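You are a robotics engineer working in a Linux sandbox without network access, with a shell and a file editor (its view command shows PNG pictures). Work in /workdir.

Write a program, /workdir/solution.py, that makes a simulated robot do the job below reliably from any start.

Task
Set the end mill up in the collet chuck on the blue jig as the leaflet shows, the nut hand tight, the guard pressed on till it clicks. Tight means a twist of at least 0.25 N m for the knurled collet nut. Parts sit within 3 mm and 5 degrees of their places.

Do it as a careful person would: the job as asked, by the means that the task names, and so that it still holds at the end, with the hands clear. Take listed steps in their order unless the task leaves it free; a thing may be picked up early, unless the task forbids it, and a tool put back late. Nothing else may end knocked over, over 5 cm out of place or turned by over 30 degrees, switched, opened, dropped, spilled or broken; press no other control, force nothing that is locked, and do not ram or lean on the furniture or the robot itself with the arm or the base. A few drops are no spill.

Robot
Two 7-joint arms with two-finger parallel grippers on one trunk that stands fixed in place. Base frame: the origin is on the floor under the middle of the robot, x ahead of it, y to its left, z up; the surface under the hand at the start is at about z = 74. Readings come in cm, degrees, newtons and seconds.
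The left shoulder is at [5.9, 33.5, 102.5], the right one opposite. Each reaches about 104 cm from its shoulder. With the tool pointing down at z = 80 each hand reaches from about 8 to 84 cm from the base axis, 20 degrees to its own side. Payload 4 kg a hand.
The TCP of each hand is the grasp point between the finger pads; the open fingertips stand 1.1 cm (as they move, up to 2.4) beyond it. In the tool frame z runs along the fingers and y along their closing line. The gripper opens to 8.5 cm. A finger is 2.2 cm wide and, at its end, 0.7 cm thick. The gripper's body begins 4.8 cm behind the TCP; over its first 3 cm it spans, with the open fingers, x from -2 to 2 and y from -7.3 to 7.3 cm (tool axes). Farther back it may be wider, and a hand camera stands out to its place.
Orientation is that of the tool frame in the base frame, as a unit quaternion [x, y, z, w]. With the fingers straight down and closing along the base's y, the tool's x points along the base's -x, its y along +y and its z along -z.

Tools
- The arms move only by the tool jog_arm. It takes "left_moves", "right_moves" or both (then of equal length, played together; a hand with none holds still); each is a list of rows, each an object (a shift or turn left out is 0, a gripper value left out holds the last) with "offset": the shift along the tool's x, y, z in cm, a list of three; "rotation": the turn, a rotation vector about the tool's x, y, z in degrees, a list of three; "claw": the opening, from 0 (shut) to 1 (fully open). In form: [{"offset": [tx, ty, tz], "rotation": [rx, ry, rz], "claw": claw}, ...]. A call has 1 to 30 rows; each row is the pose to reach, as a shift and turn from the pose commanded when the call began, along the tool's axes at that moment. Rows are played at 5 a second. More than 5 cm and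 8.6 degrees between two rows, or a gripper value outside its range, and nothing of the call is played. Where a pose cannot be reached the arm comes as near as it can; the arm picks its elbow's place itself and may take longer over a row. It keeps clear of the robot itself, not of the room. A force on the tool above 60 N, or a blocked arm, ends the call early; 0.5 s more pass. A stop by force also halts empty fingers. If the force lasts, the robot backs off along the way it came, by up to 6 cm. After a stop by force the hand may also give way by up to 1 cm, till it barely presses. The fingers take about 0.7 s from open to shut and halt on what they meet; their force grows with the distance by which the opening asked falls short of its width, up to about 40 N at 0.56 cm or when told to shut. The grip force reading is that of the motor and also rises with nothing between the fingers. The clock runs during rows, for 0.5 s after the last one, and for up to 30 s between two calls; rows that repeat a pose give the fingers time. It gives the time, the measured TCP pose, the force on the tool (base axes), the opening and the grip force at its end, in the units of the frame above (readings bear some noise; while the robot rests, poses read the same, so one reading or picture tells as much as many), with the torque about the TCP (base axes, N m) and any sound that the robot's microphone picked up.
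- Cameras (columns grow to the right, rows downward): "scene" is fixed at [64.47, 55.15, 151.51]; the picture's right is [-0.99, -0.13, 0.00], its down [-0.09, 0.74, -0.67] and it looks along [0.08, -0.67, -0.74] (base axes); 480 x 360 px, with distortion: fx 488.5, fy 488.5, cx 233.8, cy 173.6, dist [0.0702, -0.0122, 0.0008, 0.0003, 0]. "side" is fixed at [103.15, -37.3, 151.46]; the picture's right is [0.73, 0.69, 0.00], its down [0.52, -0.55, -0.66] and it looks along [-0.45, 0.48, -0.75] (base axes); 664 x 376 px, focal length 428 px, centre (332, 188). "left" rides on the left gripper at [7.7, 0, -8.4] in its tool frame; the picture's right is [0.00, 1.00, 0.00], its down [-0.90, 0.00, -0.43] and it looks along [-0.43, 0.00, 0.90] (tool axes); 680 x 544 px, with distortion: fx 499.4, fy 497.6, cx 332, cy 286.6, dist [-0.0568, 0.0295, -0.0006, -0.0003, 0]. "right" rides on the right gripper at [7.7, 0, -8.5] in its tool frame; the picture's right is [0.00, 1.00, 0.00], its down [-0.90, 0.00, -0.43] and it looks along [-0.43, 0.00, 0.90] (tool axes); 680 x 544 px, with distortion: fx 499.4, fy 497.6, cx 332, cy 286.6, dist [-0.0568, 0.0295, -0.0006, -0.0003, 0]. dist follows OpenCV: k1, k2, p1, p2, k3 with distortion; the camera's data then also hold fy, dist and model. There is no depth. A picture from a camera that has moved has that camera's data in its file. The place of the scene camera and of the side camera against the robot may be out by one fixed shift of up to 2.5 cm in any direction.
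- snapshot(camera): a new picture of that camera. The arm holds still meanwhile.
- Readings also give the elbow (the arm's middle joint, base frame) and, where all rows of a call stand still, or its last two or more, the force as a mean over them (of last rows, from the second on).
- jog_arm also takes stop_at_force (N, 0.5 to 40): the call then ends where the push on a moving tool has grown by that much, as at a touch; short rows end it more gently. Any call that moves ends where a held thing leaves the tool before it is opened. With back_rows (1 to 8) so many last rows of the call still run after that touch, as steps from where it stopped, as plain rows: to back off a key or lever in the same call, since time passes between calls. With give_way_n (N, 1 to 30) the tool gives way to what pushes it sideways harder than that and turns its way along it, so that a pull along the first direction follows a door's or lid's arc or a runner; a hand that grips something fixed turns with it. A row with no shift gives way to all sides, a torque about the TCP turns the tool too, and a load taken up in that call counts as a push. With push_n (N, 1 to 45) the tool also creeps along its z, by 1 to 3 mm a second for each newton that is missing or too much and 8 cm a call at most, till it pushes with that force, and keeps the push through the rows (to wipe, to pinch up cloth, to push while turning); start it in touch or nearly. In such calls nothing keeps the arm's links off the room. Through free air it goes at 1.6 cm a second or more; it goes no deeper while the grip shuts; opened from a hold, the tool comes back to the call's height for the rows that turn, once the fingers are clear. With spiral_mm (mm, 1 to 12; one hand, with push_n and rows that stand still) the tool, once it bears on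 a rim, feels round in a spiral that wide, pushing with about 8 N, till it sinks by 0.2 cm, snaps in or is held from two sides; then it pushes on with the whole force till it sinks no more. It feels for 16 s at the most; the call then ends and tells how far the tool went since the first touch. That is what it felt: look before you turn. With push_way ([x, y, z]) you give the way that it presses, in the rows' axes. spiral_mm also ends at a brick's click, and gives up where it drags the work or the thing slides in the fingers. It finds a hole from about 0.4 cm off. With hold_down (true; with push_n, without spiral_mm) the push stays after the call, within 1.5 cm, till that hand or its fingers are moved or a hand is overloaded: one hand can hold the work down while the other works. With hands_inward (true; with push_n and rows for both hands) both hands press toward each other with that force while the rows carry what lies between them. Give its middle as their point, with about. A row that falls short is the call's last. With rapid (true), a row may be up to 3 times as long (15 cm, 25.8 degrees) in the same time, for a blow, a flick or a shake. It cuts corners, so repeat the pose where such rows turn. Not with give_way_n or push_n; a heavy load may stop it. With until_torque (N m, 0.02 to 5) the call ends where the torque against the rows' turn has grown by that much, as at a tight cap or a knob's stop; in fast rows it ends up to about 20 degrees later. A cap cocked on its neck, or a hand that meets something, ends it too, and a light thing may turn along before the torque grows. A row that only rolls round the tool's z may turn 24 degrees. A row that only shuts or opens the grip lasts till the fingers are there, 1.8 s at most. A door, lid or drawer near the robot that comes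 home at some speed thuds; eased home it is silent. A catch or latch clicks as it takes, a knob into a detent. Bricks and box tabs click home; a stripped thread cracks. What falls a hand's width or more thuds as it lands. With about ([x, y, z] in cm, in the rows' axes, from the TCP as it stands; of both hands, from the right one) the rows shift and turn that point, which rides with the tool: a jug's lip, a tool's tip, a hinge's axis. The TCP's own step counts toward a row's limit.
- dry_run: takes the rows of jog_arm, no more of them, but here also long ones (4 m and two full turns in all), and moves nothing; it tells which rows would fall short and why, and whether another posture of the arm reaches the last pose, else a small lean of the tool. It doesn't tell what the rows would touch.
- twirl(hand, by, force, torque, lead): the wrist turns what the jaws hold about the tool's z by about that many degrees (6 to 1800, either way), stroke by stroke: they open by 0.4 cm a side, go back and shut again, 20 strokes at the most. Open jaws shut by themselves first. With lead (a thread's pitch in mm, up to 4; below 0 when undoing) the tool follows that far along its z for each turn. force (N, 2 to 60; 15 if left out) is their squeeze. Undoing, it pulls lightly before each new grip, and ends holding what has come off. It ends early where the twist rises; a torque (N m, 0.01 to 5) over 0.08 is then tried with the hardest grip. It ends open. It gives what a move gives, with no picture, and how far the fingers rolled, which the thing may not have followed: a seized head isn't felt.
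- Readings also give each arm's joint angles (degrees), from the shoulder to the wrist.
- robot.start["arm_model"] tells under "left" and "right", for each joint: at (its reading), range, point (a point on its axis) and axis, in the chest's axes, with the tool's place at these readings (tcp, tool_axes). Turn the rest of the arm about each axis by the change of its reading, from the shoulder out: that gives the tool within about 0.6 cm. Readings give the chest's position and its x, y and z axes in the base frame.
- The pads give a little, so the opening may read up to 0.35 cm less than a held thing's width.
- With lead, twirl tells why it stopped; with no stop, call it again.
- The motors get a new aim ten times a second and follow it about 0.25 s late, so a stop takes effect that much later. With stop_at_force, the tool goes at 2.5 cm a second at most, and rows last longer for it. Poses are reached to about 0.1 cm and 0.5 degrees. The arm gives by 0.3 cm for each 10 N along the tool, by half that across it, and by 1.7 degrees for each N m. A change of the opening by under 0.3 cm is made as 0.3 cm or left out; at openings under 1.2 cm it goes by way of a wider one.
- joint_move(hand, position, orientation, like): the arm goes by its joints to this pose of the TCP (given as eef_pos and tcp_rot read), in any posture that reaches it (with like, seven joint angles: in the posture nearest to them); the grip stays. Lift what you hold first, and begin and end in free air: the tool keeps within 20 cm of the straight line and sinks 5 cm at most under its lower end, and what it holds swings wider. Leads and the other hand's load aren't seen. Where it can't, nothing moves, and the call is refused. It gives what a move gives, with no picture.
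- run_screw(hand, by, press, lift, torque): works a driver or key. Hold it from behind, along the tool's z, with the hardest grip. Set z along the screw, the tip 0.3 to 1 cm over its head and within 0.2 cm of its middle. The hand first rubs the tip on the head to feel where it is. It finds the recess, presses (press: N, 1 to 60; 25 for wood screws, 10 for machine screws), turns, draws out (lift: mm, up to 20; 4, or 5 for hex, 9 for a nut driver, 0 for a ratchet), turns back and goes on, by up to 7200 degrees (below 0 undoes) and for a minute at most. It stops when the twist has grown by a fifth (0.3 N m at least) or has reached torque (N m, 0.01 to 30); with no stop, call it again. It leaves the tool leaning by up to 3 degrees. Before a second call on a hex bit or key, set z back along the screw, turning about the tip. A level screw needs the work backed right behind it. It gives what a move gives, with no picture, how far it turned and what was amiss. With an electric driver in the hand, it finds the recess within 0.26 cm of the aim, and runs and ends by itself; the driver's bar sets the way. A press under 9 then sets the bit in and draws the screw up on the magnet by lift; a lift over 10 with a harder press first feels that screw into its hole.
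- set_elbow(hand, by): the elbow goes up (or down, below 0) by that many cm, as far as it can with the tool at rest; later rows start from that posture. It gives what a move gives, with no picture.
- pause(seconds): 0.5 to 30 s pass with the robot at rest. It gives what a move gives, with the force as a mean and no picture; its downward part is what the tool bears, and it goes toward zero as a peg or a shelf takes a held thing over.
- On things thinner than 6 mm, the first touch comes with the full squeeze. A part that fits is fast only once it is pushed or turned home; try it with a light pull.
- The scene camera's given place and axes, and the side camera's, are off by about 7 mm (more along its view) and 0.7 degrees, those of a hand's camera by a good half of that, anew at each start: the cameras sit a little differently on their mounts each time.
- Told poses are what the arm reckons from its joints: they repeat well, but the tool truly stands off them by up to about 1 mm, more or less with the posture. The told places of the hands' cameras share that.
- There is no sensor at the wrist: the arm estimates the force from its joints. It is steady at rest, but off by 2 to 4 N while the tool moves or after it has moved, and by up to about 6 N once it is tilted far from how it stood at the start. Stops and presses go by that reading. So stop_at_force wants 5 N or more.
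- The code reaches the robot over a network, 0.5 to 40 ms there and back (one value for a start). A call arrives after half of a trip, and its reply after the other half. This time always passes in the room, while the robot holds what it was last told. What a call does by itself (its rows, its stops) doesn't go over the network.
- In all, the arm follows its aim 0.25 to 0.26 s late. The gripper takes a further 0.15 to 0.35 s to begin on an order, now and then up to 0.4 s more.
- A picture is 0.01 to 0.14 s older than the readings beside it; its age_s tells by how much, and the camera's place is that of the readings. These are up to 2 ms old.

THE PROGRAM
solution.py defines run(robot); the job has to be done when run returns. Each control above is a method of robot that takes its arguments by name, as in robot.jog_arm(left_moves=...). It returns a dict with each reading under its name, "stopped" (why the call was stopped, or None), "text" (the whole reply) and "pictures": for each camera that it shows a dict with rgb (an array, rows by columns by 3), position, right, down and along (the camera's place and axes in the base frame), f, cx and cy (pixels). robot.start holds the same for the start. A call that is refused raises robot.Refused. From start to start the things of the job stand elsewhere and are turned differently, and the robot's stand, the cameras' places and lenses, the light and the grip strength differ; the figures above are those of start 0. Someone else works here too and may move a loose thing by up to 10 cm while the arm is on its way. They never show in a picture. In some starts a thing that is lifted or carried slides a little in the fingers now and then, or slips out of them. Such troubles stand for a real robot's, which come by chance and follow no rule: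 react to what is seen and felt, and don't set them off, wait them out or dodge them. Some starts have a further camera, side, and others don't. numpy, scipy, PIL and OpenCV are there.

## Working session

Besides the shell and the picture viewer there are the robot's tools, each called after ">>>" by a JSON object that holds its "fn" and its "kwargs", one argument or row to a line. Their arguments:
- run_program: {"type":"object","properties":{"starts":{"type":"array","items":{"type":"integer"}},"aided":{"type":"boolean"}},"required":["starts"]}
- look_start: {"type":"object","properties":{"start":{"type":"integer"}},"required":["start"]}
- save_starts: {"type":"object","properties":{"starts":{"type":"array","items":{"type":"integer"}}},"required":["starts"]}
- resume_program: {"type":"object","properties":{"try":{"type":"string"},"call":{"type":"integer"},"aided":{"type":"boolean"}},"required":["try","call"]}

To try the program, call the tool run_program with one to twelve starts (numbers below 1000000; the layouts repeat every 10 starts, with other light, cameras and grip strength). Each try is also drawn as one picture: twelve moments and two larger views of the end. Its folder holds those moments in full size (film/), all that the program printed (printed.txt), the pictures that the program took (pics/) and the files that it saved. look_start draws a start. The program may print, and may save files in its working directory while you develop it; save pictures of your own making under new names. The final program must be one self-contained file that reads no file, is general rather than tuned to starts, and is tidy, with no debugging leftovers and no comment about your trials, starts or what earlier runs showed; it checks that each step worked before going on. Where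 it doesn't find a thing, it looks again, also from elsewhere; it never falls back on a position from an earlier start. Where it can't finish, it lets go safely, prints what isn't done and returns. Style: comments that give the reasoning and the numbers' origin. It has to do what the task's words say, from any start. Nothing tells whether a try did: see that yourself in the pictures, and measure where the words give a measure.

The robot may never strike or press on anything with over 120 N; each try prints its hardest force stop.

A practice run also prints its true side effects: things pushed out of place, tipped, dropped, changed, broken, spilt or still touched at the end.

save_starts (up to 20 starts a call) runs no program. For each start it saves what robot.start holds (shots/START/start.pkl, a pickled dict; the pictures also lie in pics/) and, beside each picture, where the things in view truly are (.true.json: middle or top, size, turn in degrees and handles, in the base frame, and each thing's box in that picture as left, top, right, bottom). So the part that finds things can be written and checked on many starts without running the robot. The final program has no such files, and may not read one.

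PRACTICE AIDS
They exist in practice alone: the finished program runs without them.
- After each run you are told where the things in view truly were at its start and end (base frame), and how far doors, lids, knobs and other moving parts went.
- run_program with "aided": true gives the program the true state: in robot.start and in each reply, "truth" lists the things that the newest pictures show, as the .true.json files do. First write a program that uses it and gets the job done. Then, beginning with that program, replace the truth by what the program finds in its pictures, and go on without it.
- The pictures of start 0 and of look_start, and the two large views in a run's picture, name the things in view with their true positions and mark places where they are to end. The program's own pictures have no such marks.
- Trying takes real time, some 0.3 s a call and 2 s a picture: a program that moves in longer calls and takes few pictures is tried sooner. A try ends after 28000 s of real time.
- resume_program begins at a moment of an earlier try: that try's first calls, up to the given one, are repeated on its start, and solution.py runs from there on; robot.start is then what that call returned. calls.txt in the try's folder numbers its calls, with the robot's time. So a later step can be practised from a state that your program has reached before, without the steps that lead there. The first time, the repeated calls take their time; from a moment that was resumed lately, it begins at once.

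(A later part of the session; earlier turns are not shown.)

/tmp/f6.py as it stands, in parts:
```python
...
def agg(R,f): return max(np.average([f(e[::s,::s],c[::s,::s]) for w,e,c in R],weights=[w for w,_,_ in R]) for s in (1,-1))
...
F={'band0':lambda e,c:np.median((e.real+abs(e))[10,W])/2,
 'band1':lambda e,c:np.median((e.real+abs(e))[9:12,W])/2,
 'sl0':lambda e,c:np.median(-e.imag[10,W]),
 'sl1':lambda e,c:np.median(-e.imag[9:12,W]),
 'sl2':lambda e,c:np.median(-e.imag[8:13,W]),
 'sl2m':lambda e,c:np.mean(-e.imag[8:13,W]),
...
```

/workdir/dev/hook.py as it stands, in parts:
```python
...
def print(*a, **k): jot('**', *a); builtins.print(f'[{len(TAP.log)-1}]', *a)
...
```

```bash
cd /workdir && sed -n 255,320p src/40_vision.py
```

```text
    bare = [view.without(others) for view in views]
    poses = [search(bare, shape, [shifted(resting(shape, tilt), np.r_[place, 0])], feet, [])[0] for tilt in (0, 180)]
    return [fit_on_table(views, Body(shape, pose), others, 0.1) for pose in poses]


def fit_propped(views, shape, poses, shifts, others):
    """The best fit of a part that leans on something: coarsely among the poses and shifts, then finely."""
    pose, _ = search(views, shape, poses, shifts, others)
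    step = np.degrees(0.12 / shape.radius)
    poses = [turned(pose, turn, apply(pose, shape.middle)) for turn in grid(*((axis, 2 * step, step) for axis in pose[:3, :2].T))]
    pose, _ = search(views, shape, poses, grid(*((axis, 0.3, 0.1) for axis in np.eye(3))), others)
    pose, score = refine(views, Body(shape, respin(views[0], shape, pose, others)), others,
                         [0.2, 0.2, 0.2, 3, 3, 3], frame(apply(pose, shape.middle)))
    return pose, score - 0.04                       # with more freedom to fit, it has to fit better


def fit_lying(views, shape, pose, others):
    """The fits of a part that shows at this pose in the first view: flat on the table, or on or against something."""
    pose, score = fit_on_table([views[0].without(others)], Body(shape, pose), [])
    if score < 0.2:                                 # no better than bare wood
        return []
    fits = [fit_on_table(views, Body(shape, respin(views[0], shape, pose, others)), others, 0.2)]
    if distances(apply(pose, shape.skin), others).min() < 1.5:
        middle = apply(pose, shape.middle)
        ray, side = unit(views[0].pose[:3, 3] - middle), unit(np.cross(UP, pose[:3, 2]))
        poses = [shifted(turned(pose, tilt * side, middle), 3.6 * ray) for tilt in steps(45, 5)]
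        shifts = grid((ray, 1.8, 0.2), (np.cross(side, UP), shape.radius / 4, 0.2), (side, 0.2, 0.1)) - 1.8 * ray
        pose, score = fit_propped(views, shape, poses, shifts, others)
        if distances(apply(pose, shape.skin), others).min() < 0.35:
            fits.append((pose, score))
    return fits


def fit_cocked(views, shape, pose, others):
    """The best fit of a part that is stuck aslant in the mouth of its hole; at pose it would stand in it."""
    foot = apply(pose, UP * shape.skin[:, 2].min())
    leans = [lean for lean in grid((level(0), 48, 8), (level(90), 48, 8)) if np.linalg.norm(lean) < 50]
    return fit_propped(views, shape, [shifted(turned(pose, lean, foot), UP) for lean in leans],
                       grid(*((axis, 0.8, 0.2) for axis in np.eye(3))), others)


def spot(views, shape, lying, place, reach, others):
    """The fits of a loose part near a place, however it has come to rest. The first view is from above."""
    fits = fit_standing(views, shape, place, reach, others)
    for pose in sweep(views[0], shape, resting(shape, lying), 180 if lying == 90 else 360, others, 9, place, 1.5 * reach):
        fits += fit_lying(views, shape, pose, others)
    return credible(views[0], shape, fits, others)


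def flutes(views, pose):
    """How strongly the upper third of a mill at this pose is banded across.

    Its flutes give 0.18 or more; its shank, or a straight edge of something else, 0.1 at most.
    """
    bands, lengths = [], []
    for view in views:
        pixels = view.project(apply(pose, np.outer(np.linspace(-3, -0.3, 40), UP)))
        along = pixels[-1] - pixels[0]
        square, slanting = (view.agreement(pixels, along / abs(along) * turn) for turn in (1, 1j ** 0.5))
        bands.append(np.median(square + np.hypot(square, slanting)) / 2)
        lengths.append(abs(along))
    return np.average(bands, weights=lengths)


def register(view, body, others):
    """Shifts the view, with its hand, till a body whose pose is known lies on its edges in it.
```

```bash
cd /workdir && sed -n 1,350p src/60_job.py
```

```text
# --------------------------------------------------------------------------- the job

# least: the score that it beats where it is, and falls short of where it isn't; width: what the
# jaws close on; reach: how far below its top the fingers may come, so that they stay clear of its
# rack and of the chuck; lying: its tilt when it lies on the table; seat and mouth: how high over
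# the jig's foot its top is when in place, and the top of what it has to find (keys, holder, collet,
# mill); rack and slot: where it is kept, and its top's place there.
Part = namedtuple("Part", "name shape least length width reach lying seat mouth rack slot")
PARTS = [Part("holder", HOLDER, 0.36, 12.3, 3.0, 2.65, 76, 14.0, 9.8, "stand", (0, 0, 14.0)),
         Part("collet", COLLET, 0.45, 3.8, 2.0, 1.55, 90, 15.0, 14.0, "block", (-6, 0, 5.2)),
         Part("mill", MILL, 0.24, 8.9, 1.0, 3.75, 90, 20.1, 15.0, "block", (0, 0, 9.3)),
         Part("nut", NUT, 0.45, 2.6, 4.2, 2.25, 90, 15.85, 20.1, None, None),
         Part("guard", GUARD, 0.42, 3.6, 1.8, 1.9, 90, 20.55, 20.1, "block", (6, 0, 5.0))]
# What stands on the table at the start: its origin's height, and the turn after which it looks the same.
STANDING = [("jig", JIG, 0, 180), ("stand", STAND, 0, 90), ("block", BLOCK, 0, 180), ("nut", NUT, 2.6, 1)]

# Whatever stands on the table, seen or not, is no higher than the holder in its stand.
CLUTTER = Body(Shape([Box((45, -60, 0), (95, 60, 14))]), frame(TABLE * UP))
# Places to look down on; a picture takes in about 45 x 30 cm of the table.
LOOKOUTS = [(67, 14), (67, -14), (57, 0), (78, 0), (58, 32), (58, -32), (78, 30), (78, -30)]
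SEEN = 0.6                      # the jig, a rack and the nut score 0.7 to 0.95, anything else 0.5 at most
PLAY = 1.8                      # the jaws come down this much wider than the part
TOUCH = 8                       # a force that tells of a touch: twice the error of the estimate
# The angle between the fingers and the part's downward axis, whether the camera is on the side of
# its foot, and what that way of holding it counts against a plan. The arms don't reach the jig
# with the fingers straight down; the flat angles are for parts that lie.
STYLES = [(25, False, 0), (18, False, 1), (35, False, 2), (50, False, 4), (65, False, 0), (65, True, 2),
          (78, False, 0), (78, True, 2), (90, False, 1), (90, True, 3), (102, False, 5)]

Load = namedtuple("Load", "arm part origin")        # origin: the tool pose at which it was taken
Plan = namedtuple("Plan", "cost arm grip goal")     # grip: the tool pose at the part; goal: the part's pose after


def note(*words):    # DEV
    pass    # DEV
# DEV
# DEV
def pads(part):
    """The middle of the pads' ends in the tool frame, when they hold the part."""
    return UP * (finger_reach(part.width) - 1.07)


def hover(part, seat):
    """The part's pose over its seat, with its foot 2 cm over the mouth."""
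    return shifted(seat, (part.mouth + 2 + part.length - part.seat) * UP)


def grip_on(part, heading, tilt, under=False, depth=None):
    """The tool pose, in the part's frame, that has its axis through the middle of the pads, at a depth below its top."""
    axes = tool_axes(heading, tilt, under)
    depth = part.reach - abs(axes[2]) @ (1.1, 0, 1.07) if depth is None else depth
    return frame(-depth * UP - axes @ pads(part), axes)


class Job:
    def __init__(self, robot):
        self.rig = Rig(robot)
        self.things = {}                # bodies by name, where they were last seen
        self.last_seen = {}             # poses by name: where to look first for what has gone missing
        self.racked = {part.name for part in PARTS}     # the parts that stand where they are kept
        self.placed = []                # the parts that sit in the chuck
        self.laid = Counter()           # how often each has been laid down to be taken afresh
        self.shunned = []               # tool poses that have not worked out
        self.load = None
        self.calibrated = self.tight = self.clicked = False

    def others(self, *names):
        return [body for name, body in self.things.items() if name not in names]

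    def forget(self, name):
        if name in self.things:
            self.last_seen[name] = self.things.pop(name).pose

    # ----------------------------------------------------------------------- getting about

    def go(self, arm, pose, load=None, make_room=True):
        """Travels to a pose over all that is on the table; an idle other hand makes room."""
        def travel():
            return arm.travel(pose, [CLUTTER, arm.other.body] + [self.things[name] for name in self.placed], load)

        distance, angle = apart(arm.pose, pose)
        if distance < 0.3 and angle < 1.5:
            return
        taken = distances(apply(pose, arm.body.shape.skin), [arm.other.body]).min() < 4
        if not taken and travel():
            return
        self.check_hold()
        if make_room and not (self.load and self.load.arm is arm.other):
            self.park(arm.other)
            if travel():
                return
            self.check_hold()
        self.shunned.append(pose)
        raise Trouble(f"the {arm.side} arm does not get to {np.round(pose[:3, 3])}")

    def park(self, arm):
        self.go(arm, frame((58, 27 * arm.outward, TABLE + 28), tool_axes(-10 * arm.outward, 25)), make_room=False)

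    def look_from(self, arm, pose):
        self.go(arm, pose)
        if arm.gap < OPEN - 0.3:
            arm.open(OPEN)
        return arm.look()

    def post(self, arm):
        """The pose from which a hand watches the chuck from its side, almost level and across the other's view."""
        return viewpoint(self.things["jig"].pose[:3, 3] + 17 * UP, 25, tool_axes(-58 * arm.outward, 50, True))

    # ----------------------------------------------------------------------- finding

    def survey(self, place):
        """Looks straight down on a place of the table; gives the view."""
        arm = self.rig.left if place[1] > 0 else self.rig.right
        view = self.look_from(arm, viewpoint(np.r_[place, TABLE], 37, tool_axes(-10 * arm.outward, 28)))
        self.take_stock(view)
        return view

    def slant_views(self, target, count):
        """Views down on a point at 45 degrees, from sides that are easy to reach, open and well apart."""
        around, options, views = circle(target[2], 1.5, 0.5, target[:2])[0], [], []
        for arm, heading in itertools.product(self.rig.arms, range(0, 360, 20)):
            pose = viewpoint(target, 30, tool_axes(heading, 20, True))
            cost = arm.strain(pose) + max(-arm.outward * target[1], 0)
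            if np.isfinite(cost) and distances(apply(pose, hand_shape(OPEN).skin), self.others()).min() > 2:
                cost += 20 * hidden(around, (pose @ CAMERA)[:3, 3], self.others()).mean()
                options.append((cost, heading, arm, pose))
        options.sort(key=lambda option: option[0])
        while options and len(views) < count:
            _, heading, arm, pose = options.pop(0)
            with contextlib.suppress(Trouble):      # then it is the next best side
                views.append(self.look_from(arm, pose))
                options = [option for option in options if 50 < abs(wrap(option[1] - heading)) < 130]
        return views

    def take_stock(self, view):
        """Notes the racks and the nut where they show in a view, and the jig if it is not known yet."""
        for name, shape, height, period in STANDING["jig" in self.things:None if "nut" in self.racked else -1]:
            others = self.others(name, *self.stock(name))
            fits = [fit_on_table([view], Body(shape, pose), others)
                    for pose in sweep(view, shape, frame((TABLE + height) * UP), period, others, 3)]
            for pose, score in credible(view, shape, fits, others)[:1]:
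                note(name, "surveyed", score, pose)
                # Nobody moves a thing by over 10 cm; what looks like it farther off is something else.
                if score > SEEN and (name not in self.things or apart(pose, self.things[name].pose)[0] < 13):
                    self.set_standing(name, Body(shape, self.right_way_round(view, pose) if name == "block" else pose))

    def right_way_round(self, view, block):
        """The block looks the same from both ends: it lies as it last did or, when first seen, with the orange guard at its end."""
        ways = [block, turned(block, 180 * UP, block[:3, 3])]
        if "block" in self.last_seen:
            return min(ways, key=lambda way: apart(way, self.last_seen["block"])[1])
        ends = [view.project(apply(way, (6, 0, 4.5))) for way in ways]
        redness = [np.divide(*cv2.getRectSubPix(view.rgb, (9, 9), (end.real, end.imag)).mean((0, 1))[:2]) for end in ends]
        return ways[int(np.argmax(redness))]

    def stock(self, rack):
        return [part.name for part in PARTS if part.rack == rack and part.name in self.racked]

    def set_standing(self, name, body):
        """Notes where a thing stands; the parts in a rack go with it."""
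        for part in PARTS:
            if part.rack == name and part.name in self.racked:
                axes = self.things[part.name].pose[:3, :3] if part.name in self.things else np.eye(3)
                self.things[part.name] = Body(part.shape, frame(apply(body.pose, part.slot), axes))
        self.things[name], self.last_seen[name] = body, body.pose

    def get_bearings(self):
        """Finds the jig, and measures it and the hands' cameras against each other."""
        for number, place in enumerate(LOOKOUTS):
            self.survey(place)
            if number > 0 and "jig" in self.things:
                break
        else:
            raise Trouble("the jig is not to be seen")
        jig, views = self.things["jig"].pose, []
        for arm in self.rig.arms:
            # Near and far, steep and flat, and with the camera both ways up, so that its errors show.
            for distance, heading, tilt, under in ((20, 30, 25, False), (26, 0, 45, False), (24, 85, 25, True)):
                axes = tool_axes(-heading * arm.outward, tilt, under)
                views.append(self.look_from(arm, viewpoint(jig[:3, 3] + 7 * UP, distance, axes)))
            views.append(self.look_from(arm, self.post(arm)))
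        jig, mounts = calibrate(views, jig)
        fits = [scores([view], Body(JIG, jig), [])[0] for view in views]
        note("calibrated", np.array(fits), jig, *[np.r_[m[:3, 3], turn_of(m[:3, :3])] for m in mounts.values()])
        if np.median(fits) < SEEN:
            del self.things["jig"]
            raise Trouble("the cameras do not agree on where the jig is")
        self.things["jig"], self.calibrated = Body(JIG, jig), True
        for arm in self.rig.arms:
            arm.mount = mounts[arm.side]

    def fit(self, views, part, pose, reach, rise=(0, 0)):
        """An upright part's best fit within reach of a pose sideways and within rise (lowest, highest) of its height."""
        others = self.others(part.name)
        shifts = grid((level(0), reach, 0.1), (level(90), reach, 0.1), (UP, (rise[1] - rise[0]) / 2, 0.1))
        pose, _ = search(views, part.shape, [pose], shifts + np.mean(rise) * UP, others)
        lean = 0.3 if len(views) == 1 else 2        # one view tells little of height and lean
        return refine(views, Body(part.shape, respin(views[0], part.shape, pose, others)), others,
                      [0.2, 0.2, lean / 8, lean, lean, 3], frame(apply(pose, part.shape.middle)))

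    def measure(self, view, part, reach):
        """Measures the part anew in a close view, by way of its rack if it is in one."""
        name = part.rack if part.name in self.racked and part.rack else part.name
        shape = self.things[name].shape
        pose, score = fit_on_table([view], self.things[name], self.others(name), reach)
        note(name, "measured", score, pose)
        if score < (0.8 * SEEN if part.name in self.racked else 0.6 * part.least):
            for gone in [name] + self.stock(name):
                self.forget(gone)
            raise Trouble(f"the {name} is no longer where it was")
        self.set_standing(name, Body(shape, pose))
        if name == part.rack:
            pose, score = self.fit([view], part, self.things[part.name].pose, 0.1)
            note(part.name, "measured", score, pose)
            self.things[part.name] = Body(part.shape, pose)

    def candidates(self, views, part, place, reach):
        """The fits (pose, score) of a part near a place, the best first: loose, or back in its rack."""
        fits = spot(views, part.shape, part.lying, place, reach, self.others())
        if part.rack in self.things:
            slot = frame(apply(self.things[part.rack].pose, part.slot))
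            if np.linalg.norm(slot[:2, 3] - place) < 2 * reach:
                fits += [self.fit(views, part, slot, 0.2), fit_cocked(views, part.shape, slot, self.others())]
        if part.name == "mill":         # any straight edge fits its outline, and either end does
            ways = [max((pose, flipped(MILL, pose)), key=lambda way: flutes(views, way)) for pose, _ in fits]
            fits = [(way, score * min(flutes(views, way) / 0.18, 1) ** 2) for way, (_, score) in zip(ways, fits)]
        fits.sort(key=lambda fit: -fit[1])
        for pose, score in fits[:3]:    # DEV
            note(part.name, "candidate", score, apply(pose, part.shape.middle), pose[:3, 2])
        return fits

    def examine(self, part, point):
        """Looks closely from three sides at what may be the part; gives the best fit there (pose, score)."""
        views = [self.survey(point[:2])] + self.slant_views(point, 2)
        pose, score = (self.candidates(views, part, point[:2], 2) or [(frame(point), 0)])[0]
        ways = [pose, flipped(part.shape, pose)]
        if part.name == "collet":
            pose = max(ways, key=lambda way: way[2, 2])
        elif part.name in ("nut", "guard"):         # their ends differ only in the holes
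            pose, _ = max((fit_on_table(views, Body(part.shape, way), self.others(), 0.2) for way in ways),
                          key=lambda fit: fit[1])
        return pose, score

    def locate(self, part):
        """Looks for the part, first where it went missing and then all over the table."""
        places = np.array(LOOKOUTS, float)
        if part.name in self.last_seen:
            last = self.last_seen[part.name][:2, 3]
            if np.linalg.norm(last - self.things["jig"].pose[:2, 3]) < 4:
                self.inspect(self.rig.right, part)
            places = [np.clip(last, (56, -40), (78, 40)), *sorted(places, key=lambda at: np.linalg.norm(at - last))]
        best, merit, examined = None, 0, []
        # Shiny metal mirrors the wood and may score poorly: the longer nothing better turns up, the less is asked.
        for place, enough in zip(places, np.linspace(1.15, 0.75, len(places)) * part.least):
            if part.name in self.things:
                return
            view = self.survey(place)
            if part.name in self.racked:
                continue
            views = [view] + self.slant_views(np.r_[place, TABLE + 2], 1)
            for pose, score in self.candidates(views, part, place, 12)[:3]:
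                point = apply(pose, part.shape.middle)
                if merit < enough and score > 0.7 * part.least and all(np.linalg.norm(point - seen) > 2 for seen in examined):
                    examined.append(point)
                    with contextlib.suppress(Trouble):          # out of reach: then it is not worth knowing
                        best, merit = max((best, merit), self.examine(part, point), key=lambda fit: fit[1])
            if merit > enough:
                self.things[part.name] = Body(part.shape, best)
                if part.rack in self.things and apart(frame(apply(self.things[part.rack].pose, part.slot)), best)[0] < 0.5:
                    self.racked.add(part.name)
                note(part.name, "found", merit, best, apply(best, part.shape.middle), part.name in self.racked)
        if part.name not in self.things:
            self.racked.discard(part.name)          # the next search is for the part by itself
            raise Trouble(f"the {part.name} is not to be seen")

    # ----------------------------------------------------------------------- planning

    def seat(self, part):
        """The part's pose in the chuck. Tapers and bores keep all parts on the jig's axis."""
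        return shifted(self.things["jig"].pose, part.seat * UP)

    def awkwardness(self, arm, part, tool, watched=False, shut=False):
        """Hard postures and little room on the way down to a tool pose; inf where it can't be done."""
        cost = arm.strain(tool)
        if np.isfinite(cost):
            carrying = max(10, TABLE + 20 + part.length * (not shut) - tool[2, 3])
            cost += arm.strain(shifted(tool, carrying * UP)) + (wrap(heading_of(tool[:3, 2]) + 25 * arm.outward) / 70) ** 2
            cost += sum(6 for pose in self.shunned if apart(pose, tool)[1] < 25 and np.linalg.norm((pose - tool)[:2, 3]) < 3)
            skin = hand_shape(0 if shut else part.width + PLAY).skin
            points = np.vstack([apply(shifted(tool, rise * UP), skin) for rise in (0, 2, 5, 9, 14, 19)])
            rooms = [distances(points, [body]).min() for body in self.others(part.name)]
            if watched:
                rooms.append(distances(points, [Body(hand_shape(OPEN), self.post(arm.other))]).min() - 4)
            cost += sum(2 / room if room > 0.1 else np.inf for room in rooms)
        return cost

    def grips(self, part, pose, styles):
        """The ways to take a part at a pose: their cost, the arm, the tool pose, and the heading and style on the part."""
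        skin = np.vstack([hand_shape(part.width).skin, hand_shape(part.width + PLAY).skin])
        lowest = heading_of(-pose[2, :3]) if abs(pose[2, 2]) < 0.99 else 0      # the side it lies on
        for (tilt, under, cost, *depth), turn in itertools.product(styles, range(0, 360, 10)):
            grip = pose @ grip_on(part, lowest + turn, tilt, under, *depth)
            if grip[2, 2] > -0.67 or abs(grip[2, 1]) > 0.4:     # the hand too flat, or the jaws far from level
                continue
            short = max(TABLE + 0.15 - apply(grip, skin)[:, 2].min(), 0)        # the table keeps the fingers this much higher
            grip = shifted(grip, short * UP)
            for arm in self.rig.arms:
                across = max(-arm.outward * pose[1, 3], 0)
                if across < 12 and short < 1:
                    total = cost + self.awkwardness(arm, part, grip) + (short / 0.3) ** 2 + (grip[2, 1] / 0.2) ** 2 + across
                    if np.isfinite(total):
                        yield total, arm, grip, lowest + turn, tilt, under

    def seatings(self, part, heading=0):
        """The turns about the chuck's axis at which the part may be set in: what each counts, its angle and the pose."""
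        # The holder's slots have to face the keys; failing that it is stood on them and taken afresh.
        keyed, seat = part.name == "holder", self.seat(part)
        for cost, spin in [(30 * keyed, bearing - heading) for bearing in range(0, 360, 10)] + [(0, 90), (0, 270)] * keyed:
            yield cost, spin, seat @ frame(axes=rotation(spin * UP))

    def plans_to_seat(self, part, pose):
        @functools.lru_cache(maxsize=None)
        def at_seat(arm, heading, tilt, under):
            return self.awkwardness(arm, part, shifted(self.seat(part), 0.7 * UP) @ grip_on(part, heading, tilt, under), True)

        for cost, arm, grip, heading, tilt, under in self.grips(part, pose, STYLES):
            for extra, spin, goal in self.seatings(part, heading):
                yield Plan(cost + extra + at_seat(arm, round(heading + spin) % 360, tilt, under), arm, grip, goal)

    def plans_to_lay(self, part, pose):
        """For a part on its head, or one that lies badly: it is laid down in the open, to be taken afresh."""
        detour = 12 + 50 * self.laid[part.name]     # doing so again is a last resort
        depths = [1.5] if part.name == "holder" else {1.0, part.length / 2, part.length - 1.0}
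        styles = itertools.product((45, 65, 90, 115, 135), (False, True), [0], depths)
        for cost, arm, grip, heading, _, _ in sorted(self.grips(part, pose, styles), key=lambda way: way[0])[:8]:
            near = np.array([57, 16 * arm.outward, TABLE + 1])
            spots = near + grid((level(0), 2, 2), (level(90), 16, 2))
            merit = np.minimum(distances(spots, self.others(part.name)), 10) - 0.1 * np.linalg.norm(spots - near, axis=1)
            for bearing in range(0, 360, 30):
                goal = (frame(spots[merit.argmax()] * (1, 1, 0), rotation(bearing * UP)) @ resting(part.shape, part.lying)
                        @ frame(axes=rotation(-heading * UP)))
                # With its top toward the robot it is easiest to take.
                there = self.awkwardness(arm, part, goal @ inverse(pose) @ grip) + (wrap(bearing - 180) / 90) ** 2
                yield Plan(detour + cost + there, arm, grip, goal)

    def plan(self, part):
        """The easiest way to take the part and set it in, or to lay it down better; None if there is no way."""
        pose = self.things[part.name].pose
        ways = [pose]
```

```bash
cd /workdir && sed -n 350,700p src/60_job.py
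```

```text
        ways = [pose]
        if part.name == "collet" and abs(pose[2, 2]) < 0.9:     # either end may go on top
            ways.append(flipped(part.shape, pose))
        plans = [(plan, way) for way in ways for plan in (*self.plans_to_seat(part, way), *self.plans_to_lay(part, way))
                 if np.isfinite(plan.cost)]
        if not plans:
            return None
        best, way = min(plans, key=lambda pair: pair[0].cost)
        self.things[part.name] = Body(part.shape, way)
        note("plan", best.cost, best.arm.side, heading_of(best.grip[:3, 2]), best.grip, "then", best.goal @ inverse(way) @ best.grip)
        return best

    def openings(self, part):
        """The shifts that would bring a part into the open, the best first."""
        pose, others, options = self.things[part.name].pose, self.others(part.name), []
        skin, axis = apply(pose, part.shape.skin), pose[:3, 2]
        # The middles of the two fingers, for each level line across the part on which they might close.
        lines = np.array([level(heading) for heading in range(0, 180, 10) if abs(level(heading) @ axis) < 0.1])
        jaws = skin.mean(0) + (part.width + PLAY + 1.4) / 2 * np.array([lines, -lines])
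        for shift in (length * level(heading) for length in (3, 5, 8, 12) for heading in range(0, 360, 10)):
            free = min(distances(skin + share * shift, others).min() for share in np.linspace(0.1, 1, 10)) > -0.15
            if free and (skin + shift)[:, 0].min() > TABLE_FRONT + 5:
                room = distances((jaws + shift).reshape(-1, 3), others).reshape(2, -1).min(0).max()
                # Room for the jaws counts most, and being near enough for the hand to come from any side;
                # then a short push, and along its axis, so that it does not roll on.
                far, rolling = max((skin + shift)[:, 0].mean() - 70, 0), abs(np.cross(unit(shift), axis)[2])
                options.append((far - 6 * min(room, 2.5) + np.linalg.norm(shift) / 4 + 2 * rolling, shift))
        return [shift for _, shift in sorted(options, key=lambda option: option[0])]

    def pushes(self, part, shift):
        """The ways to push a part by a shift with the shut fingertips: their cost, the arm, its first and last pose."""
        body, tips, way = self.things[part.name], hand_shape(0).skin, unit(shift)
        skin = apply(body.pose, part.shape.skin)
        for heading, tilt, aside in itertools.product(range(0, 360, 30), (15, 35), steps(1, 1) * min(0.4 * part.width, 0.9)):
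            axes = tool_axes(heading, tilt)
            first = frame(skin.mean(0) + aside * np.cross(UP, way) - finger_reach(0) * axes[:, 2], axes)
            first = shifted(first, (skin[:, 2].min() + 0.3 - apply(first, tips)[:, 2].min()) * UP)
            while distances(apply(first, tips), [body]).min() < 0.4:
                first = shifted(first, -0.3 * way)
            if any(np.linalg.norm((pose - first)[:3, 3]) < 1.5 for pose in self.shunned):
                continue
            arm = self.rig.left if first[1, 3] > 0 else self.rig.right
            stops = [shifted(first, share * (shift + 0.5 * way)) for share in (0, 0.33, 0.67, 1)]
            costs = list(itertools.takewhile(np.isfinite, (self.awkwardness(arm, part, stop, shut=True) for stop in stops)))
            if len(costs) == len(stops):
                yield max(costs) + 3 * abs(aside) + tilt / 5, arm, first, stops[-1]

    # ----------------------------------------------------------------------- picking

    def nudge(self, part):
        """Pushes a part that the jaws can't get round out into the open, to be looked for afresh."""
        pushes = next(filter(None, (list(self.pushes(part, shift)) for shift in self.openings(part))), None)
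        self.forget(part.name)
        self.racked.discard(part.name)
        if not pushes:
            raise Trouble(f"there is no room to take the {part.name}")
        _, arm, first, last = min(pushes, key=lambda push: push[0])
        note(part.name, "nudge", first, last)
        self.go(arm, shifted(first, 14 * UP))
        arm.open(0)
        self.shunned.append(first)      # if it has to be pushed again, then from another place
        for pose in (first, last):
            if arm.move(pose, 0.5, stop_at_force=TOUCH)["stopped"]:
                break
        self.last_seen[part.name] = arm.pose
        arm.move(shifted(arm.pose, 0.5 * unit(first[:3, 3] - last[:3, 3])))

    def pick(self, part, plan):
        """Takes the part; gives the arm, the part's pose in its tool frame and the pose that it is bound for."""
        _, arm, grip, _ = plan
        self.go(arm.other, self.post(arm.other))
        view = self.look_from(arm, shifted(grip, max(12, TABLE + 17 - grip[2, 3]) * UP))
        self.take_stock(view)
        self.measure(view, part, 1.5 if part.name in self.racked else 0.5)
        plan = self.plan(part)
        if plan is None:
            raise Trouble(f"there is less room round the {part.name} than it seemed")
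        _, arm, grip, goal = plan
        before = self.things[part.name].pose
        held = inverse(grip) @ before
        # The fingers stop a little over its highest point for a last look: someone may have moved it.
        over = max(apply(before, part.shape.skin)[:, 2].max() + 2 - apply(grip, hand_shape(part.width).skin)[:, 2].min(), 3)
        arm.open(part.width + PLAY)
        self.go(arm, shifted(grip, max(over, arm.pose[2, 3] - grip[2, 3]) * UP))
        arm.move(shifted(grip, over * UP), 1, stop_at_force=TOUCH)
        self.measure(arm.look(), part, 0.4)
        grip = shifted(grip, (self.things[part.name].pose - before)[:3, 3] * (1, 1, 0))
        arm.move(shifted(grip, (over - 1) * UP))
        arm.move(grip, step=0.4, stop_at_force=TOUCH)
        self.forget(part.name)
        self.racked.discard(part.name)
        if apart(arm.pose, grip)[0] > 0.5:
            self.shunned.append(grip)
            raise Trouble(f"the hand touched something on its way to the {part.name}")
        arm.open(0)
        note(part.name, "gap", arm.gap)
        if abs(arm.gap - part.width) > 0.35:
            arm.open(part.width + PLAY)
            self.shunned.append(grip)
            raise Trouble(f"the jaws missed the {part.name}")
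        self.load = Load(arm, part, arm.pose)
        if before[2, 2] < 0.9:      # held off its middle it may swing down, so it is turned only where there is room for that
            arm.move(shifted(arm.pose, (TABLE + 14 + part.length - arm.pose[2, 3]) * UP), 2)
            self.check_hold()
        return arm, held, goal

    def check_hold(self):
        if self.load and self.load.arm.gap < self.load.part.width - 0.45:
            (arm, part, _), self.load = self.load, None
            self.last_seen[part.name] = arm.pose
            note(part.name, "slipped", arm.pose)
            raise Trouble(f"the {part.name} slipped out of the fingers")

    def let_go(self):
        (arm, part, _), self.load = self.load, None
        arm.open(part.width + PLAY)
        self.last_seen[part.name] = arm.pose

    def set_down(self, tool, load):
        """Lowers what is held to a tool pose, or till it touches, and lets go of it."""
        arm = self.load.arm
        self.go(arm, shifted(tool, (self.load.part.length + 1) * UP), load)
        arm.move(tool, 0.4, stop_at_force=TOUCH)
        self.let_go()

    def lay_down(self, part, held, goal):
        tool = goal @ inverse(held)
        lowest = min(apply(goal, part.shape.skin)[:, 2].min(), apply(tool, hand_shape(part.width).skin)[:, 2].min())
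        self.set_down(shifted(tool, (TABLE + 0.15 - lowest) * UP), Body(part.shape, held))
        self.laid[part.name] += 1

    def put_back(self):
        """Takes a part that is still in the fingers back to where it came from."""
        if self.load:
            self.rig.call("pause", seconds=0.5)
            self.check_hold()
            _, part, origin = self.load
            self.set_down(origin, Body(part.shape, inverse(origin) @ self.last_seen[part.name]))

    # ----------------------------------------------------------------------- placing

    def chuck_views(self, arm, hiding):
        """Both hands' views of the chuck, each set right by the jig in it."""
        return [register(each.look(), self.things["jig"], self.others("jig") + hiding) for each in (arm, arm.other)]

    def sight(self, arm, part, held):
        """Measures how the part lies in the fingers, where it may have slid or swung."""
        views = self.chuck_views(arm, [Body(part.shape, arm.pose @ held)])
        tool, others = views[0].hands[0].pose, self.others()
        # The flat jaws keep its axis in the plane between them.
        held = turned(held, swing_to(held[:3, 2], held[:3, 2] * (1, 0, 1)), pads(part))
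        pose = tool @ shifted(held, (0, -held[1, 3], 0))
        across, axis = np.cross(tool[:3, 1], pose[:3, 2]), pose[:3, 2]
        about = frame(apply(tool, pads(part)), np.column_stack([across, tool[:3, 1], axis]))
        for swing, slide in ((12, 1.2), (60, 2.4)):
            poses = [turned(pose, turn * tool[:3, 1], about[:3, 3]) for turn in steps(swing, 1.5)]
            found, _ = search(views, part.shape, poses, grid((axis, slide, 0.1), (across, slide / 2, 0.1)), others)
            found, score = refine(views, Body(part.shape, respin(views[0], part.shape, found, others, 12)), others,
                                  [0.3, 0.04, 0.3, 0.3, 3, 0.01], about)
            note(part.name, "held", score, found, apply(found, -part.length * UP), "expected", apply(pose, -part.length * UP))
            if score > max(part.least, 0.35):
                return inverse(arm.pose) @ found
        raise Trouble(f"the {part.name} is not to be made out in the fingers")

    def lower(self, held, way):
        """Lowers what is held through some poses till it touches; gives how far it is then above the last one."""
        arm = self.load.arm
        for pose in way:
            if arm.move(pose @ inverse(held), 0.25, stop_at_force=TOUCH)["stopped"]:
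                break
        self.check_hold()
        note(self.load.part.name, "lowered", arm.pose @ held, "to go", (arm.pose @ held - way[-1])[:3, 3], arm.read("ft_force"))
        return (arm.pose @ held - way[-1])[2, 3]

    def line_up(self, arm, part, held, seat):
        """Brings the part upright over the chuck by sight; gives its pose in the fingers, and the seat to go for."""
        def cost(pose, watched):
            return self.awkwardness(arm, part, shifted(pose, 0.7 * UP) @ inverse(held), watched)

        for _ in range(6):
            self.go(arm, hover(part, seat) @ inverse(held), Body(part.shape, held))
            self.go(arm.other, self.post(arm.other))
            self.check_hold()
            held = self.sight(arm, part, held)
            if not np.isfinite(cost(seat, False)):      # it has swung: the hand has to come from another side
                _, _, seat = min(self.seatings(part), key=lambda seating: seating[0] + cost(seating[2], True))
            if not np.isfinite(cost(seat, False)):
                break
            distance, angle = apart(arm.pose @ held, hover(part, seat))
            if distance < 0.4 and angle < 4:
                return held, seat
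        raise Trouble(f"the {part.name} hangs askew in the fingers")

    def insert(self, arm, part, held, seat):
        """Carries the part over the chuck and lowers it in."""
        for misses in range(10):
            held, seat = self.line_up(arm, part, held, seat)
            start = hover(part, seat)
            # The collet goes in deeper than the fingers can follow; it drops the rest.
            end = shifted(seat, (0.7 if part.name == "collet" else -0.1) * UP)
            # The narrowest mouth, the collet's, catches the mill from 0.13 cm off. If the part lands
            # on the rim, the next tries spread out evenly round the aim, like a sunflower's seeds.
            aside = 0.1 * misses ** 0.5 * level(137.5 * misses)
            # The way halts just before the mouth and the seat, so that the arm meets them on its aim.
            short = self.lower(held, [shifted(start, aside - 1.5 * UP), shifted(end, aside + 1.6 * UP), shifted(end, aside)])
            # The slots take the keys within 1.5 degrees; else the holder stays on a key's bevel.
            for spin in (2.5, -2.5, 5, -5):
                if part.name == "holder" and 0.45 < short < 1.6:
                    spun = end @ frame(axes=rotation(spin * UP))
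                    arm.move(shifted(spun, 1.6 * UP) @ inverse(held))
                    short = self.lower(held, [spun])
            if short < (1.6 if part.name == "holder" else 0.45):
                return self.let_go()
            arm.move(start @ inverse(held), 1.5)
        self.shunned.append(arm.pose)
        raise Trouble(f"the {part.name} does not go in")

    def inspect(self, arm, part, sunk=0.0, over=0.28):
        """Looks for the part in the chuck from two sides, notes it if it is there, and tells whether it sits right."""
        seat = shifted(self.seat(part), -sunk * UP)
        self.go(arm, viewpoint(seat[:3, 3] - UP, 21, tool_axes(-25 * arm.outward, 55)))
        self.go(arm.other, self.post(arm.other))
        arm.open(OPEN)
        pose, score = self.fit(self.chuck_views(arm, [Body(part.shape, seat)]), part, seat, 0.4, (-0.6, 4))
        off = pose[:3, 3] - seat[:3, 3]
        note(part.name, "inspected", score, pose, off)
        if score < part.least:
            return False
        self.things[part.name] = Body(part.shape, pose)
        # The task allows 0.3 cm and 5 degrees. Sideways, a part that is down is held by its bore.
        right = -0.28 < off[2] < over and pose[2, 2] > np.cos(np.radians(4))
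        if right and part.name not in self.placed:
            self.placed.append(part.name)
        return right

    def install(self, part):
        plan = self.plan(part)
        if plan is None:
            return self.nudge(part)
        arm, held, goal = self.pick(part, plan)
        if goal[2, 2] < 0.9:
            return self.lay_down(part, held, goal)
        self.insert(arm, part, held, goal)
        if not self.inspect(arm, part):
            raise Trouble(f"the {part.name} does not sit right")

    def tighten(self, nut):
        """Screws the nut down in quarter turns about its own axis, till it resists."""
        arm, seat = self.rig.right, shifted(self.seat(nut), -0.3 * UP)
        gone = firm = 0

        def grip(heading, sink=0.0):
            return shifted(frame(seat[:3, 3]) @ grip_on(nut, heading, 28), -sink * UP)

        self.go(arm.other, self.post(arm.other))
        self.go(arm, shifted(grip(30), 9 * UP))
        arm.open(nut.width + 1.4)
        if arm.move(grip(30), 0.5, stop_at_force=TOUCH)["stopped"]:
            raise Trouble("the hand touched something on its way to the nut")
        # It is down after three turns: twelve strokes. A weak grip may then slip without the twist
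        # being felt; the pads hold about 0.02 N m for each newton, so from 13 N on that is tight too.
        for _ in range(24):
            arm.move(grip(75))
            arm.open(0)
            squeeze = float(arm.read("gripper_force"))
            if abs(arm.gap - nut.width) > 0.35 or squeeze < 13:
                arm.open(nut.width + 1.4)
                raise Trouble("the jaws do not hold the nut")
            # The twist is estimated from the joints, to within 0.25 N m; so twice the twist needed
            # is asked for, if the grip is up to that. The thread draws 0.15 cm in a turn.
            reply = arm.play([grip(75 - turn, 0.15 * turn / 360) for turn in range(6, 91, 6)],
                             until_torque=np.clip(squeeze / 65, 0.35, 0.5))
            gone += 75 - heading_of(arm.pose[:3, 2])
            firm += gone > 1080 and "torque" in (reply["stopped"] or "")
            note("stroke", gone, bool(reply["stopped"]), heading_of(arm.pose[:3, 2]), arm.read("moment")[2], arm.gap, squeeze, arm.read("ft_force"))
            arm.open(nut.width + 1.4)
            if firm == 3:
                break
        arm.move(grip(30))
        # Its thread has drawn it down by 0.45 cm, or it has only jammed on top.
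        self.tight = self.inspect(arm, nut, 0.45, 0.15)
        if not self.tight:
            raise Trouble("the nut has not come tight")
        self.rig.clicks = 0             # the next one is the guard's

    def press(self, guard):
        """Presses on the guard with the shut fingertips, harder each time, till it clicks."""
        arm, top, axes = self.rig.right, self.things["guard"].pose[:3, 3], tool_axes(25, 25)
        touch = frame(top - axes @ (-0.8, 0, finger_reach(0)), axes)        # the tips' lower edge on its middle
        self.go(arm, shifted(touch, 3 * UP))
        arm.open(0)
        for force in (20, 27, 34):      # push fits take 6 to 30 N
            arm.move(shifted(touch, 0.6 * UP))
            arm.move(shifted(touch, -1.8 * UP), 0.15, stop_at_force=force)
            note("guard", "pressed", arm.pose[:3, 3] - touch[:3, 3], arm.read("ft_force"))
            if self.rig.clicks:
                break
        arm.move(shifted(touch, 3 * UP))
        self.clicked = self.inspect(arm, guard) and self.rig.clicks > 0
        if not self.clicked:
            raise Trouble("the guard has not clicked home")

    def steps_left(self):
        """What is still to do, in the leaflet's order: each step in words, how often it may fail, and the means to it."""
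        if not self.calibrated:
            yield "find the jig", 3, self.get_bearings
        for part in PARTS:
            if part.name not in self.things:
                yield f"find the {part.name}", 4, functools.partial(self.locate, part)
            if part.name not in self.placed:
                yield f"put the {part.name} in place", 12, functools.partial(self.install, part)
            if part.name == "nut" and not self.tight:
                yield "tighten the nut", 4, functools.partial(self.tighten, part)
            if part.name == "guard" and not self.clicked:
                yield "press the guard on", 3, functools.partial(self.press, part)


def attempt(words, *acts):
    """Does the acts in turn; tells whether they worked out, and prints why if not."""
    try:
        for act in acts:
            act()
    except Trouble as trouble:
        print(f"To {words}: {trouble}.")
        return False
    return True


def run(robot):
    job, setbacks = Job(robot), Counter()
    for _ in range(80):                 # without a mishap it takes eight steps
        words, patience, act = next(job.steps_left(), (None, 0, None))
        if setbacks[words] >= patience:
            break
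        setbacks[words] += not attempt(words, job.put_back, act)
    attempt("put down what is held", job.put_back)
    if job.load:
        job.let_go()
    for arm in job.rig.arms:
        attempt("clear the hands", functools.partial(job.park, arm))
    left = [words for words, _, _ in job.steps_left()]
    print("Not done: " + ", ".join(left) + "." if left else "Done.")
```

```bash
cd /workdir && cat /tmp/f5.py; echo ------; cat /tmp/f6.py; echo -----; cat /tmp/f4.py; cat dev/ed.py; ls runs
```

```text
from dv import *
import lib,re
P=PARTS[2]; D=[]
for run in ('runs/028_start23','runs/028_start22','runs/029_start21','runs/030_start23'):
    L=loadlog(run); cache={}
    for l in open(run+'/notes.txt'):
        m=re.match(r'\[(\d+) \d+s\] mill candidate (\S+) \[(.*?)\] \[(.*?)\]   T \[(.*?)\]',l)
        if not m: continue
        i=int(m[1]); s=float(m[2]); c=np.array(m[3].split(),float); ax=unit(np.array(m[4].split(),float)); T=np.array(m[5].split(','),float)
        d=np.linalg.norm(c-T)
        if 0.7<d<6: continue
        if i not in cache:
            snaps=[k for k in range(i,i-16,-1) if L[k][0]=='snapshot']
            _,job=jobat(run,i,L); Vs=[]
            for k in snaps:
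                v=mk(L,k); Vs.insert(0,v)
                if v.pose[2,2]<-0.93: break
            cache={i:(Vs,job)}
        Vs,job=cache[i]
        pose=frame((0,0,0),rotation(swing_to(UP,ax) if ax[2]>-.99 else [180,0,0])); pose=shifted(pose,c-apply(pose,P.shape.middle))
        raw=scores(Vs,Body(P.shape,pose),job.others('mill'))[0]
        if raw<0.25: continue
        R=[]
        for v in Vs:
            a,b=v.project(apply(pose,[(0,0,-8.9),(0,0,0)])); dd=(b-a)/89; u=dd/abs(dd); sc=499/np.linalg.norm(v.pose[:3,3]-c)
            g=a+np.add.outer(1j*u*sc*np.arange(-10,11)*.1,dd*np.arange(-25,115))
            R.append((abs(b-a),v.agreement(g,u)+1j*v.agreement(g,u*1j**.5),v.rgb[np.clip(np.rint(g.imag).astype(int),0,543),np.clip(np.rint(g.real).astype(int),0,679)]))
        D.append((d<.7,raw,R,c,run[5:8],i))
pickle.dump(D,open('/tmp/D.pkl','wb')); print(len(D),sum(d[0] for d in D))
------
import pickle,numpy as np
np.set_printoptions(suppress=True,precision=2,linewidth=220)
D=pickle.load(open('/tmp/D.pkl','rb'))
def agg(R,f): return max(np.average([f(e[::s,::s],c[::s,::s]) for w,e,c in R],weights=[w for w,_,_ in R]) for s in (1,-1))
W=slice(25+59,25+87)
F={'band0':lambda e,c:np.median((e.real+abs(e))[10,W])/2,
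 'band1':lambda e,c:np.median((e.real+abs(e))[9:12,W])/2,
 'sl0':lambda e,c:np.median(-e.imag[10,W]),
 'sl1':lambda e,c:np.median(-e.imag[9:12,W]),
 'sl2':lambda e,c:np.median(-e.imag[8:13,W]),
 'sl2m':lambda e,c:np.mean(-e.imag[8:13,W]),
 'sl3':lambda e,c:np.median(-e.imag[7:14,W]),
 'sl2-shank':lambda e,c:np.mean(-e.imag[8:13,W])-abs(np.mean(-e.imag[8:13,30:75])),
 'mincol':lambda e,c:np.percentile(np.mean(-e.imag[8:13,W],0),30),
}
for k,f in F.items():
    t=np.sort([agg(R,f) for ok,raw,R,*_ in D if ok]); n=np.sort([agg(R,f) for ok,raw,R,*_ in D if not ok])
    print(k,'true',t[:6],np.median(t),'false',n[-8:],np.median(n))
-----
from dv import *
P=PARTS[2]; ims=[]
L=loadlog('runs/030_start23')
for rng,c,ax,in ((range(30,40),(79.82,-33.65,74.34),(.06,1,0)),(range(140,150),(63.38,-31.69,74.35),(-.4,.92,0))):
    _,job=jobat('runs/030_start23',rng[-1],L)
    pose=frame((0,0,0),rotation(swing_to(UP,unit(np.array(ax,float))))); pose=shifted(pose,np.array(c)-apply(pose,P.shape.middle))
    for i in rng:
        if L[i][0]=='snapshot':
            v=mk(L,i); ims.append(overlay(v,[Body(P.shape,pose)],job.others(),size=260,sc=1.6,text=f"{flutes([v],pose):.2f} {scores([v],Body(P.shape,pose),job.others())[0]:.2f}"))
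tile(ims,3,'/tmp/a.png')
T,V,A,J,H,S=['/workdir/src/'+f for f in ('30_things.py','40_vision.py','50_arm.py','60_job.py','10_head.py','20_shapes.py')]
def sub(f,a,b,n=1):
    s=open(f).read(); assert s.count(a)>=1,(f,a); assert n!=1 or s.count(a)==1,(f,a,s.count(a)); open(f,'w').write(s.replace(a,b))
def cut(f,a,b,new):
    s=open(f).read(); i=s.index(a); j=s.index(b,i) if b else len(s); open(f,'w').write(s[:i]+new+s[j:])
002_start0
003_start0
004_start0
005_start0
006_start0
006_start4
007_start0
008_start10
009_start10
010_start10
011_start10
012_start10
013_start0
014_start0
015_start4
016_start10
017_start10
018_start10
019_start10
020_start10
021_start10
022_start0
022_start10
023_start1
023_start2
023_start3
023_start4
023_start5
023_start6
023_start7
023_start8
023_start9
024_start6
025_start3
026_start11
026_start12
026_start13
026_start14
026_start15
026_start16
026_start17
026_start18
026_start19
026_start20
027_start20
028_start21
028_start22
028_start23
029_start21
030_start23
```

```bash
cd /workdir && cat >> /tmp/f6.py <<'EOF'
print()
G={'band0':F['band0'],'sl3':F['sl3'],
 'band3':lambda e,c:np.median((e.real+abs(e))[7:14,W])/2,
 'band2':lambda e,c:np.median((e.real+abs(e))[8:13,W])/2,
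 'mid3':lambda e,c:np.median(((e.real-e.imag)/2**.5)[7:14,W]),
 'mid2':lambda e,c:np.median(((e.real-e.imag)/2**.5)[8:13,W]),
 'mid1':lambda e,c:np.median(((e.real-e.imag)/2**.5)[9:12,W]),
 'sl2':F['sl2']}
for k,f in G.items():
    t=np.array([(raw,agg(R,f)) for ok,raw,R,*_ in D if ok]); n=np.array([(raw,agg(R,f)) for ok,raw,R,*_ in D if not ok])
    for th in (.1,.14,.18):
        a=np.sort(t[:,0]*np.clip(t[:,1]/th,0,1)); b=np.sort(n[:,0]*np.clip(n[:,1]/th,0,1))
        print(k,th,'true',a[:6],'false',b[-10:],(b>.276).sum(),(b>.168).sum())
for ok,raw,R,c,run,i in D:
    if ok and agg(R,F['sl3'])<.18 or not ok and agg(R,F['sl3'])>.08: print(ok,round(raw,2),c,run,i,len(R),round(agg(R,F['sl3']),2),round(agg(R,F['band0']),2))
EOF
./py /tmp/f6.py
```

```text
band0 true [0.1  0.11 0.12 0.12 0.17 0.2 ] 0.3537500167209828 false [0.13 0.16 0.16 0.19 0.2  0.23 0.24 0.29] 0.02881956525499878
band1 true [0.1  0.11 0.13 0.16 0.16 0.17] 0.31423711433336976 false [0.16 0.16 0.17 0.18 0.23 0.23 0.24 0.25] 0.027532075921081443
sl0 true [-0.04 -0.04 -0.02  0.03  0.03  0.03] 0.4098928857972234 false [0.1  0.1  0.11 0.13 0.17 0.2  0.25 0.31] 0.012605317304717346
sl1 true [0.02 0.02 0.02 0.03 0.03 0.04] 0.3416459501206896 false [0.1  0.1  0.1  0.14 0.17 0.21 0.24 0.32] 0.013559111793455862
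sl2 true [-0.06  0.11  0.12  0.13  0.15  0.17] 0.3447593525851613 false [0.1  0.11 0.11 0.13 0.16 0.21 0.23 0.31] 0.008706686176369565
sl2m true [-0.02  0.09  0.1   0.11  0.11  0.12] 0.21942331062897386 false [0.11 0.13 0.14 0.14 0.19 0.21 0.29 0.33] 0.016493582705492296
sl3 true [0.01 0.16 0.17 0.17 0.19 0.2 ] 0.29835141150849653 false [0.1  0.1  0.11 0.11 0.15 0.22 0.22 0.27] 0.00600098755054209
sl2-shank true [-0.06  0.04  0.05  0.07  0.07  0.08] 0.16294313902345006 false [0.07 0.09 0.11 0.13 0.16 0.19 0.24 0.24] -0.002703342993688587
mincol true [-0.15 -0.11 -0.09 -0.08 -0.06 -0.04] 0.06336891943190137 false [0.05 0.07 0.07 0.08 0.09 0.09 0.1  0.11] -0.029913243791675204

band0 0.1 true [0.54 0.55 0.55 0.55 0.56 0.56] false [0.39 0.39 0.4  0.41 0.43 0.44 0.45 0.46 0.47 0.52] 20 28
band0 0.14 true [0.42 0.47 0.54 0.55 0.55 0.55] false [0.33 0.34 0.35 0.36 0.38 0.39 0.39 0.41 0.45 0.49] 13 23
band0 0.18 true [0.33 0.37 0.43 0.45 0.54 0.55] false [0.26 0.27 0.27 0.28 0.35 0.38 0.38 0.38 0.39 0.41] 7 19
sl3 0.1 true [0.06 0.54 0.55 0.55 0.55 0.56] false [0.31 0.33 0.34 0.36 0.37 0.39 0.39 0.4  0.44 0.45] 11 16
sl3 0.14 true [0.04 0.54 0.55 0.55 0.55 0.56] false [0.24 0.26 0.27 0.28 0.28 0.29 0.31 0.37 0.4  0.44] 6 13
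sl3 0.18 true [0.03 0.53 0.54 0.55 0.55 0.55] false [0.19 0.21 0.21 0.22 0.22 0.27 0.29 0.31 0.35 0.4 ] 4 11
band3 0.1 true [0.54 0.55 0.55 0.55 0.56 0.56] false [0.36 0.38 0.39 0.39 0.4  0.41 0.44 0.44 0.45 0.45] 18 25
band3 0.14 true [0.41 0.42 0.45 0.49 0.52 0.54] false [0.32 0.34 0.34 0.35 0.36 0.38 0.39 0.39 0.4  0.41] 11 21
band3 0.18 true [0.32 0.33 0.35 0.38 0.4  0.49] false [0.26 0.27 0.27 0.29 0.3  0.32 0.33 0.37 0.39 0.41] 7 20
band2 0.1 true [0.54 0.55 0.55 0.55 0.56 0.56] false [0.37 0.38 0.39 0.39 0.4  0.41 0.44 0.45 0.48 0.52] 19 27
band2 0.14 true [0.44 0.44 0.47 0.54 0.55 0.55] false [0.35 0.36 0.38 0.39 0.39 0.4  0.4  0.41 0.41 0.42] 11 21
band2 0.18 true [0.34 0.35 0.37 0.43 0.5  0.53] false [0.3  0.31 0.32 0.32 0.33 0.34 0.34 0.36 0.39 0.41] 10 20
mid3 0.1 true [0. 0. 0. 0. 0. 0.] false [0.08 0.09 0.12 0.16 0.24 0.27 0.36 0.38 0.39 0.4 ] 4 6
mid3 0.14 true [0. 0. 0. 0. 0. 0.] false [0.06 0.06 0.08 0.12 0.17 0.27 0.33 0.36 0.36 0.38] 4 6
mid3 0.18 true [0. 0. 0. 0. 0. 0.] false [0.04 0.05 0.06 0.09 0.13 0.25 0.27 0.28 0.28 0.32] 3 5
mid2 0.1 true [0. 0. 0. 0. 0. 0.] false [0.08 0.1  0.14 0.21 0.27 0.35 0.36 0.38 0.39 0.4 ] 5 7
mid2 0.14 true [0. 0. 0. 0. 0. 0.] false [0.06 0.07 0.1  0.15 0.27 0.28 0.33 0.35 0.37 0.38] 5 6
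mid2 0.18 true [0. 0. 0. 0. 0. 0.] false [0.05 0.05 0.08 0.12 0.22 0.26 0.27 0.27 0.28 0.33] 2 6
mid1 0.1 true [0. 0. 0. 0. 0. 0.] false [0.12 0.13 0.24 0.27 0.28 0.35 0.36 0.38 0.39 0.4 ] 6 8
mid1 0.14 true [0. 0. 0. 0. 0. 0.] false [0.08 0.09 0.17 0.2  0.27 0.31 0.33 0.34 0.35 0.38] 5 8
mid1 0.18 true [0. 0. 0. 0. 0. 0.] false [0.07 0.07 0.13 0.15 0.24 0.26 0.26 0.27 0.27 0.35] 1 6
sl2 0.1 true [0.   0.54 0.55 0.55 0.55 0.56] false [0.31 0.32 0.36 0.39 0.39 0.39 0.4  0.42 0.44 0.45] 10 18
sl2 0.14 true [0.   0.48 0.51 0.54 0.55 0.55] false [0.27 0.28 0.29 0.3  0.31 0.32 0.33 0.35 0.4  0.44] 9 11
sl2 0.18 true [0.   0.37 0.4  0.43 0.49 0.54] false [0.22 0.22 0.23 0.25 0.25 0.27 0.27 0.31 0.39 0.4 ] 3 11
False 0.44 [ 91.2  -29.38  74.48] 028 237 2 0.15 0.02
False 0.45 [ 91.16 -29.76  74.5 ] 028 254 2 0.11 0.03
False 0.4 [ 93.86 -30.1   74.52] 028 254 2 0.1 0.02
True 0.6 [ 85.4  -23.71  74.46] 028 260 2 0.17 0.21
False 0.39 [71.27 -3.5  74.33] 028 318 3 0.1 0.16
False 0.36 [58.37  2.72 74.61] 028 369 3 0.11 0.12
False 0.38 [58.17  2.81 74.61] 028 402 3 0.09 0.2
False 0.27 [87.74  2.   74.5 ] 029 313 2 0.22 0.23
False 0.31 [87.1  -4.76 74.49] 029 385 2 0.22 0.11
False 0.39 [ 89.79 -30.06  74.42] 030 5 2 0.1 0.24
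False 0.4 [ 91.4 -30.5  74.5] 030 29 2 0.27 0.13
True 0.6 [ 73.47 -33.17  74.57] 030 63 3 0.16 0.43
True 0.64 [ 73.7  -33.18  74.36] 030 63 3 0.17 0.42
True 0.62 [ 64.07 -33.38  74.59] 030 139 2 0.01 0.11
```

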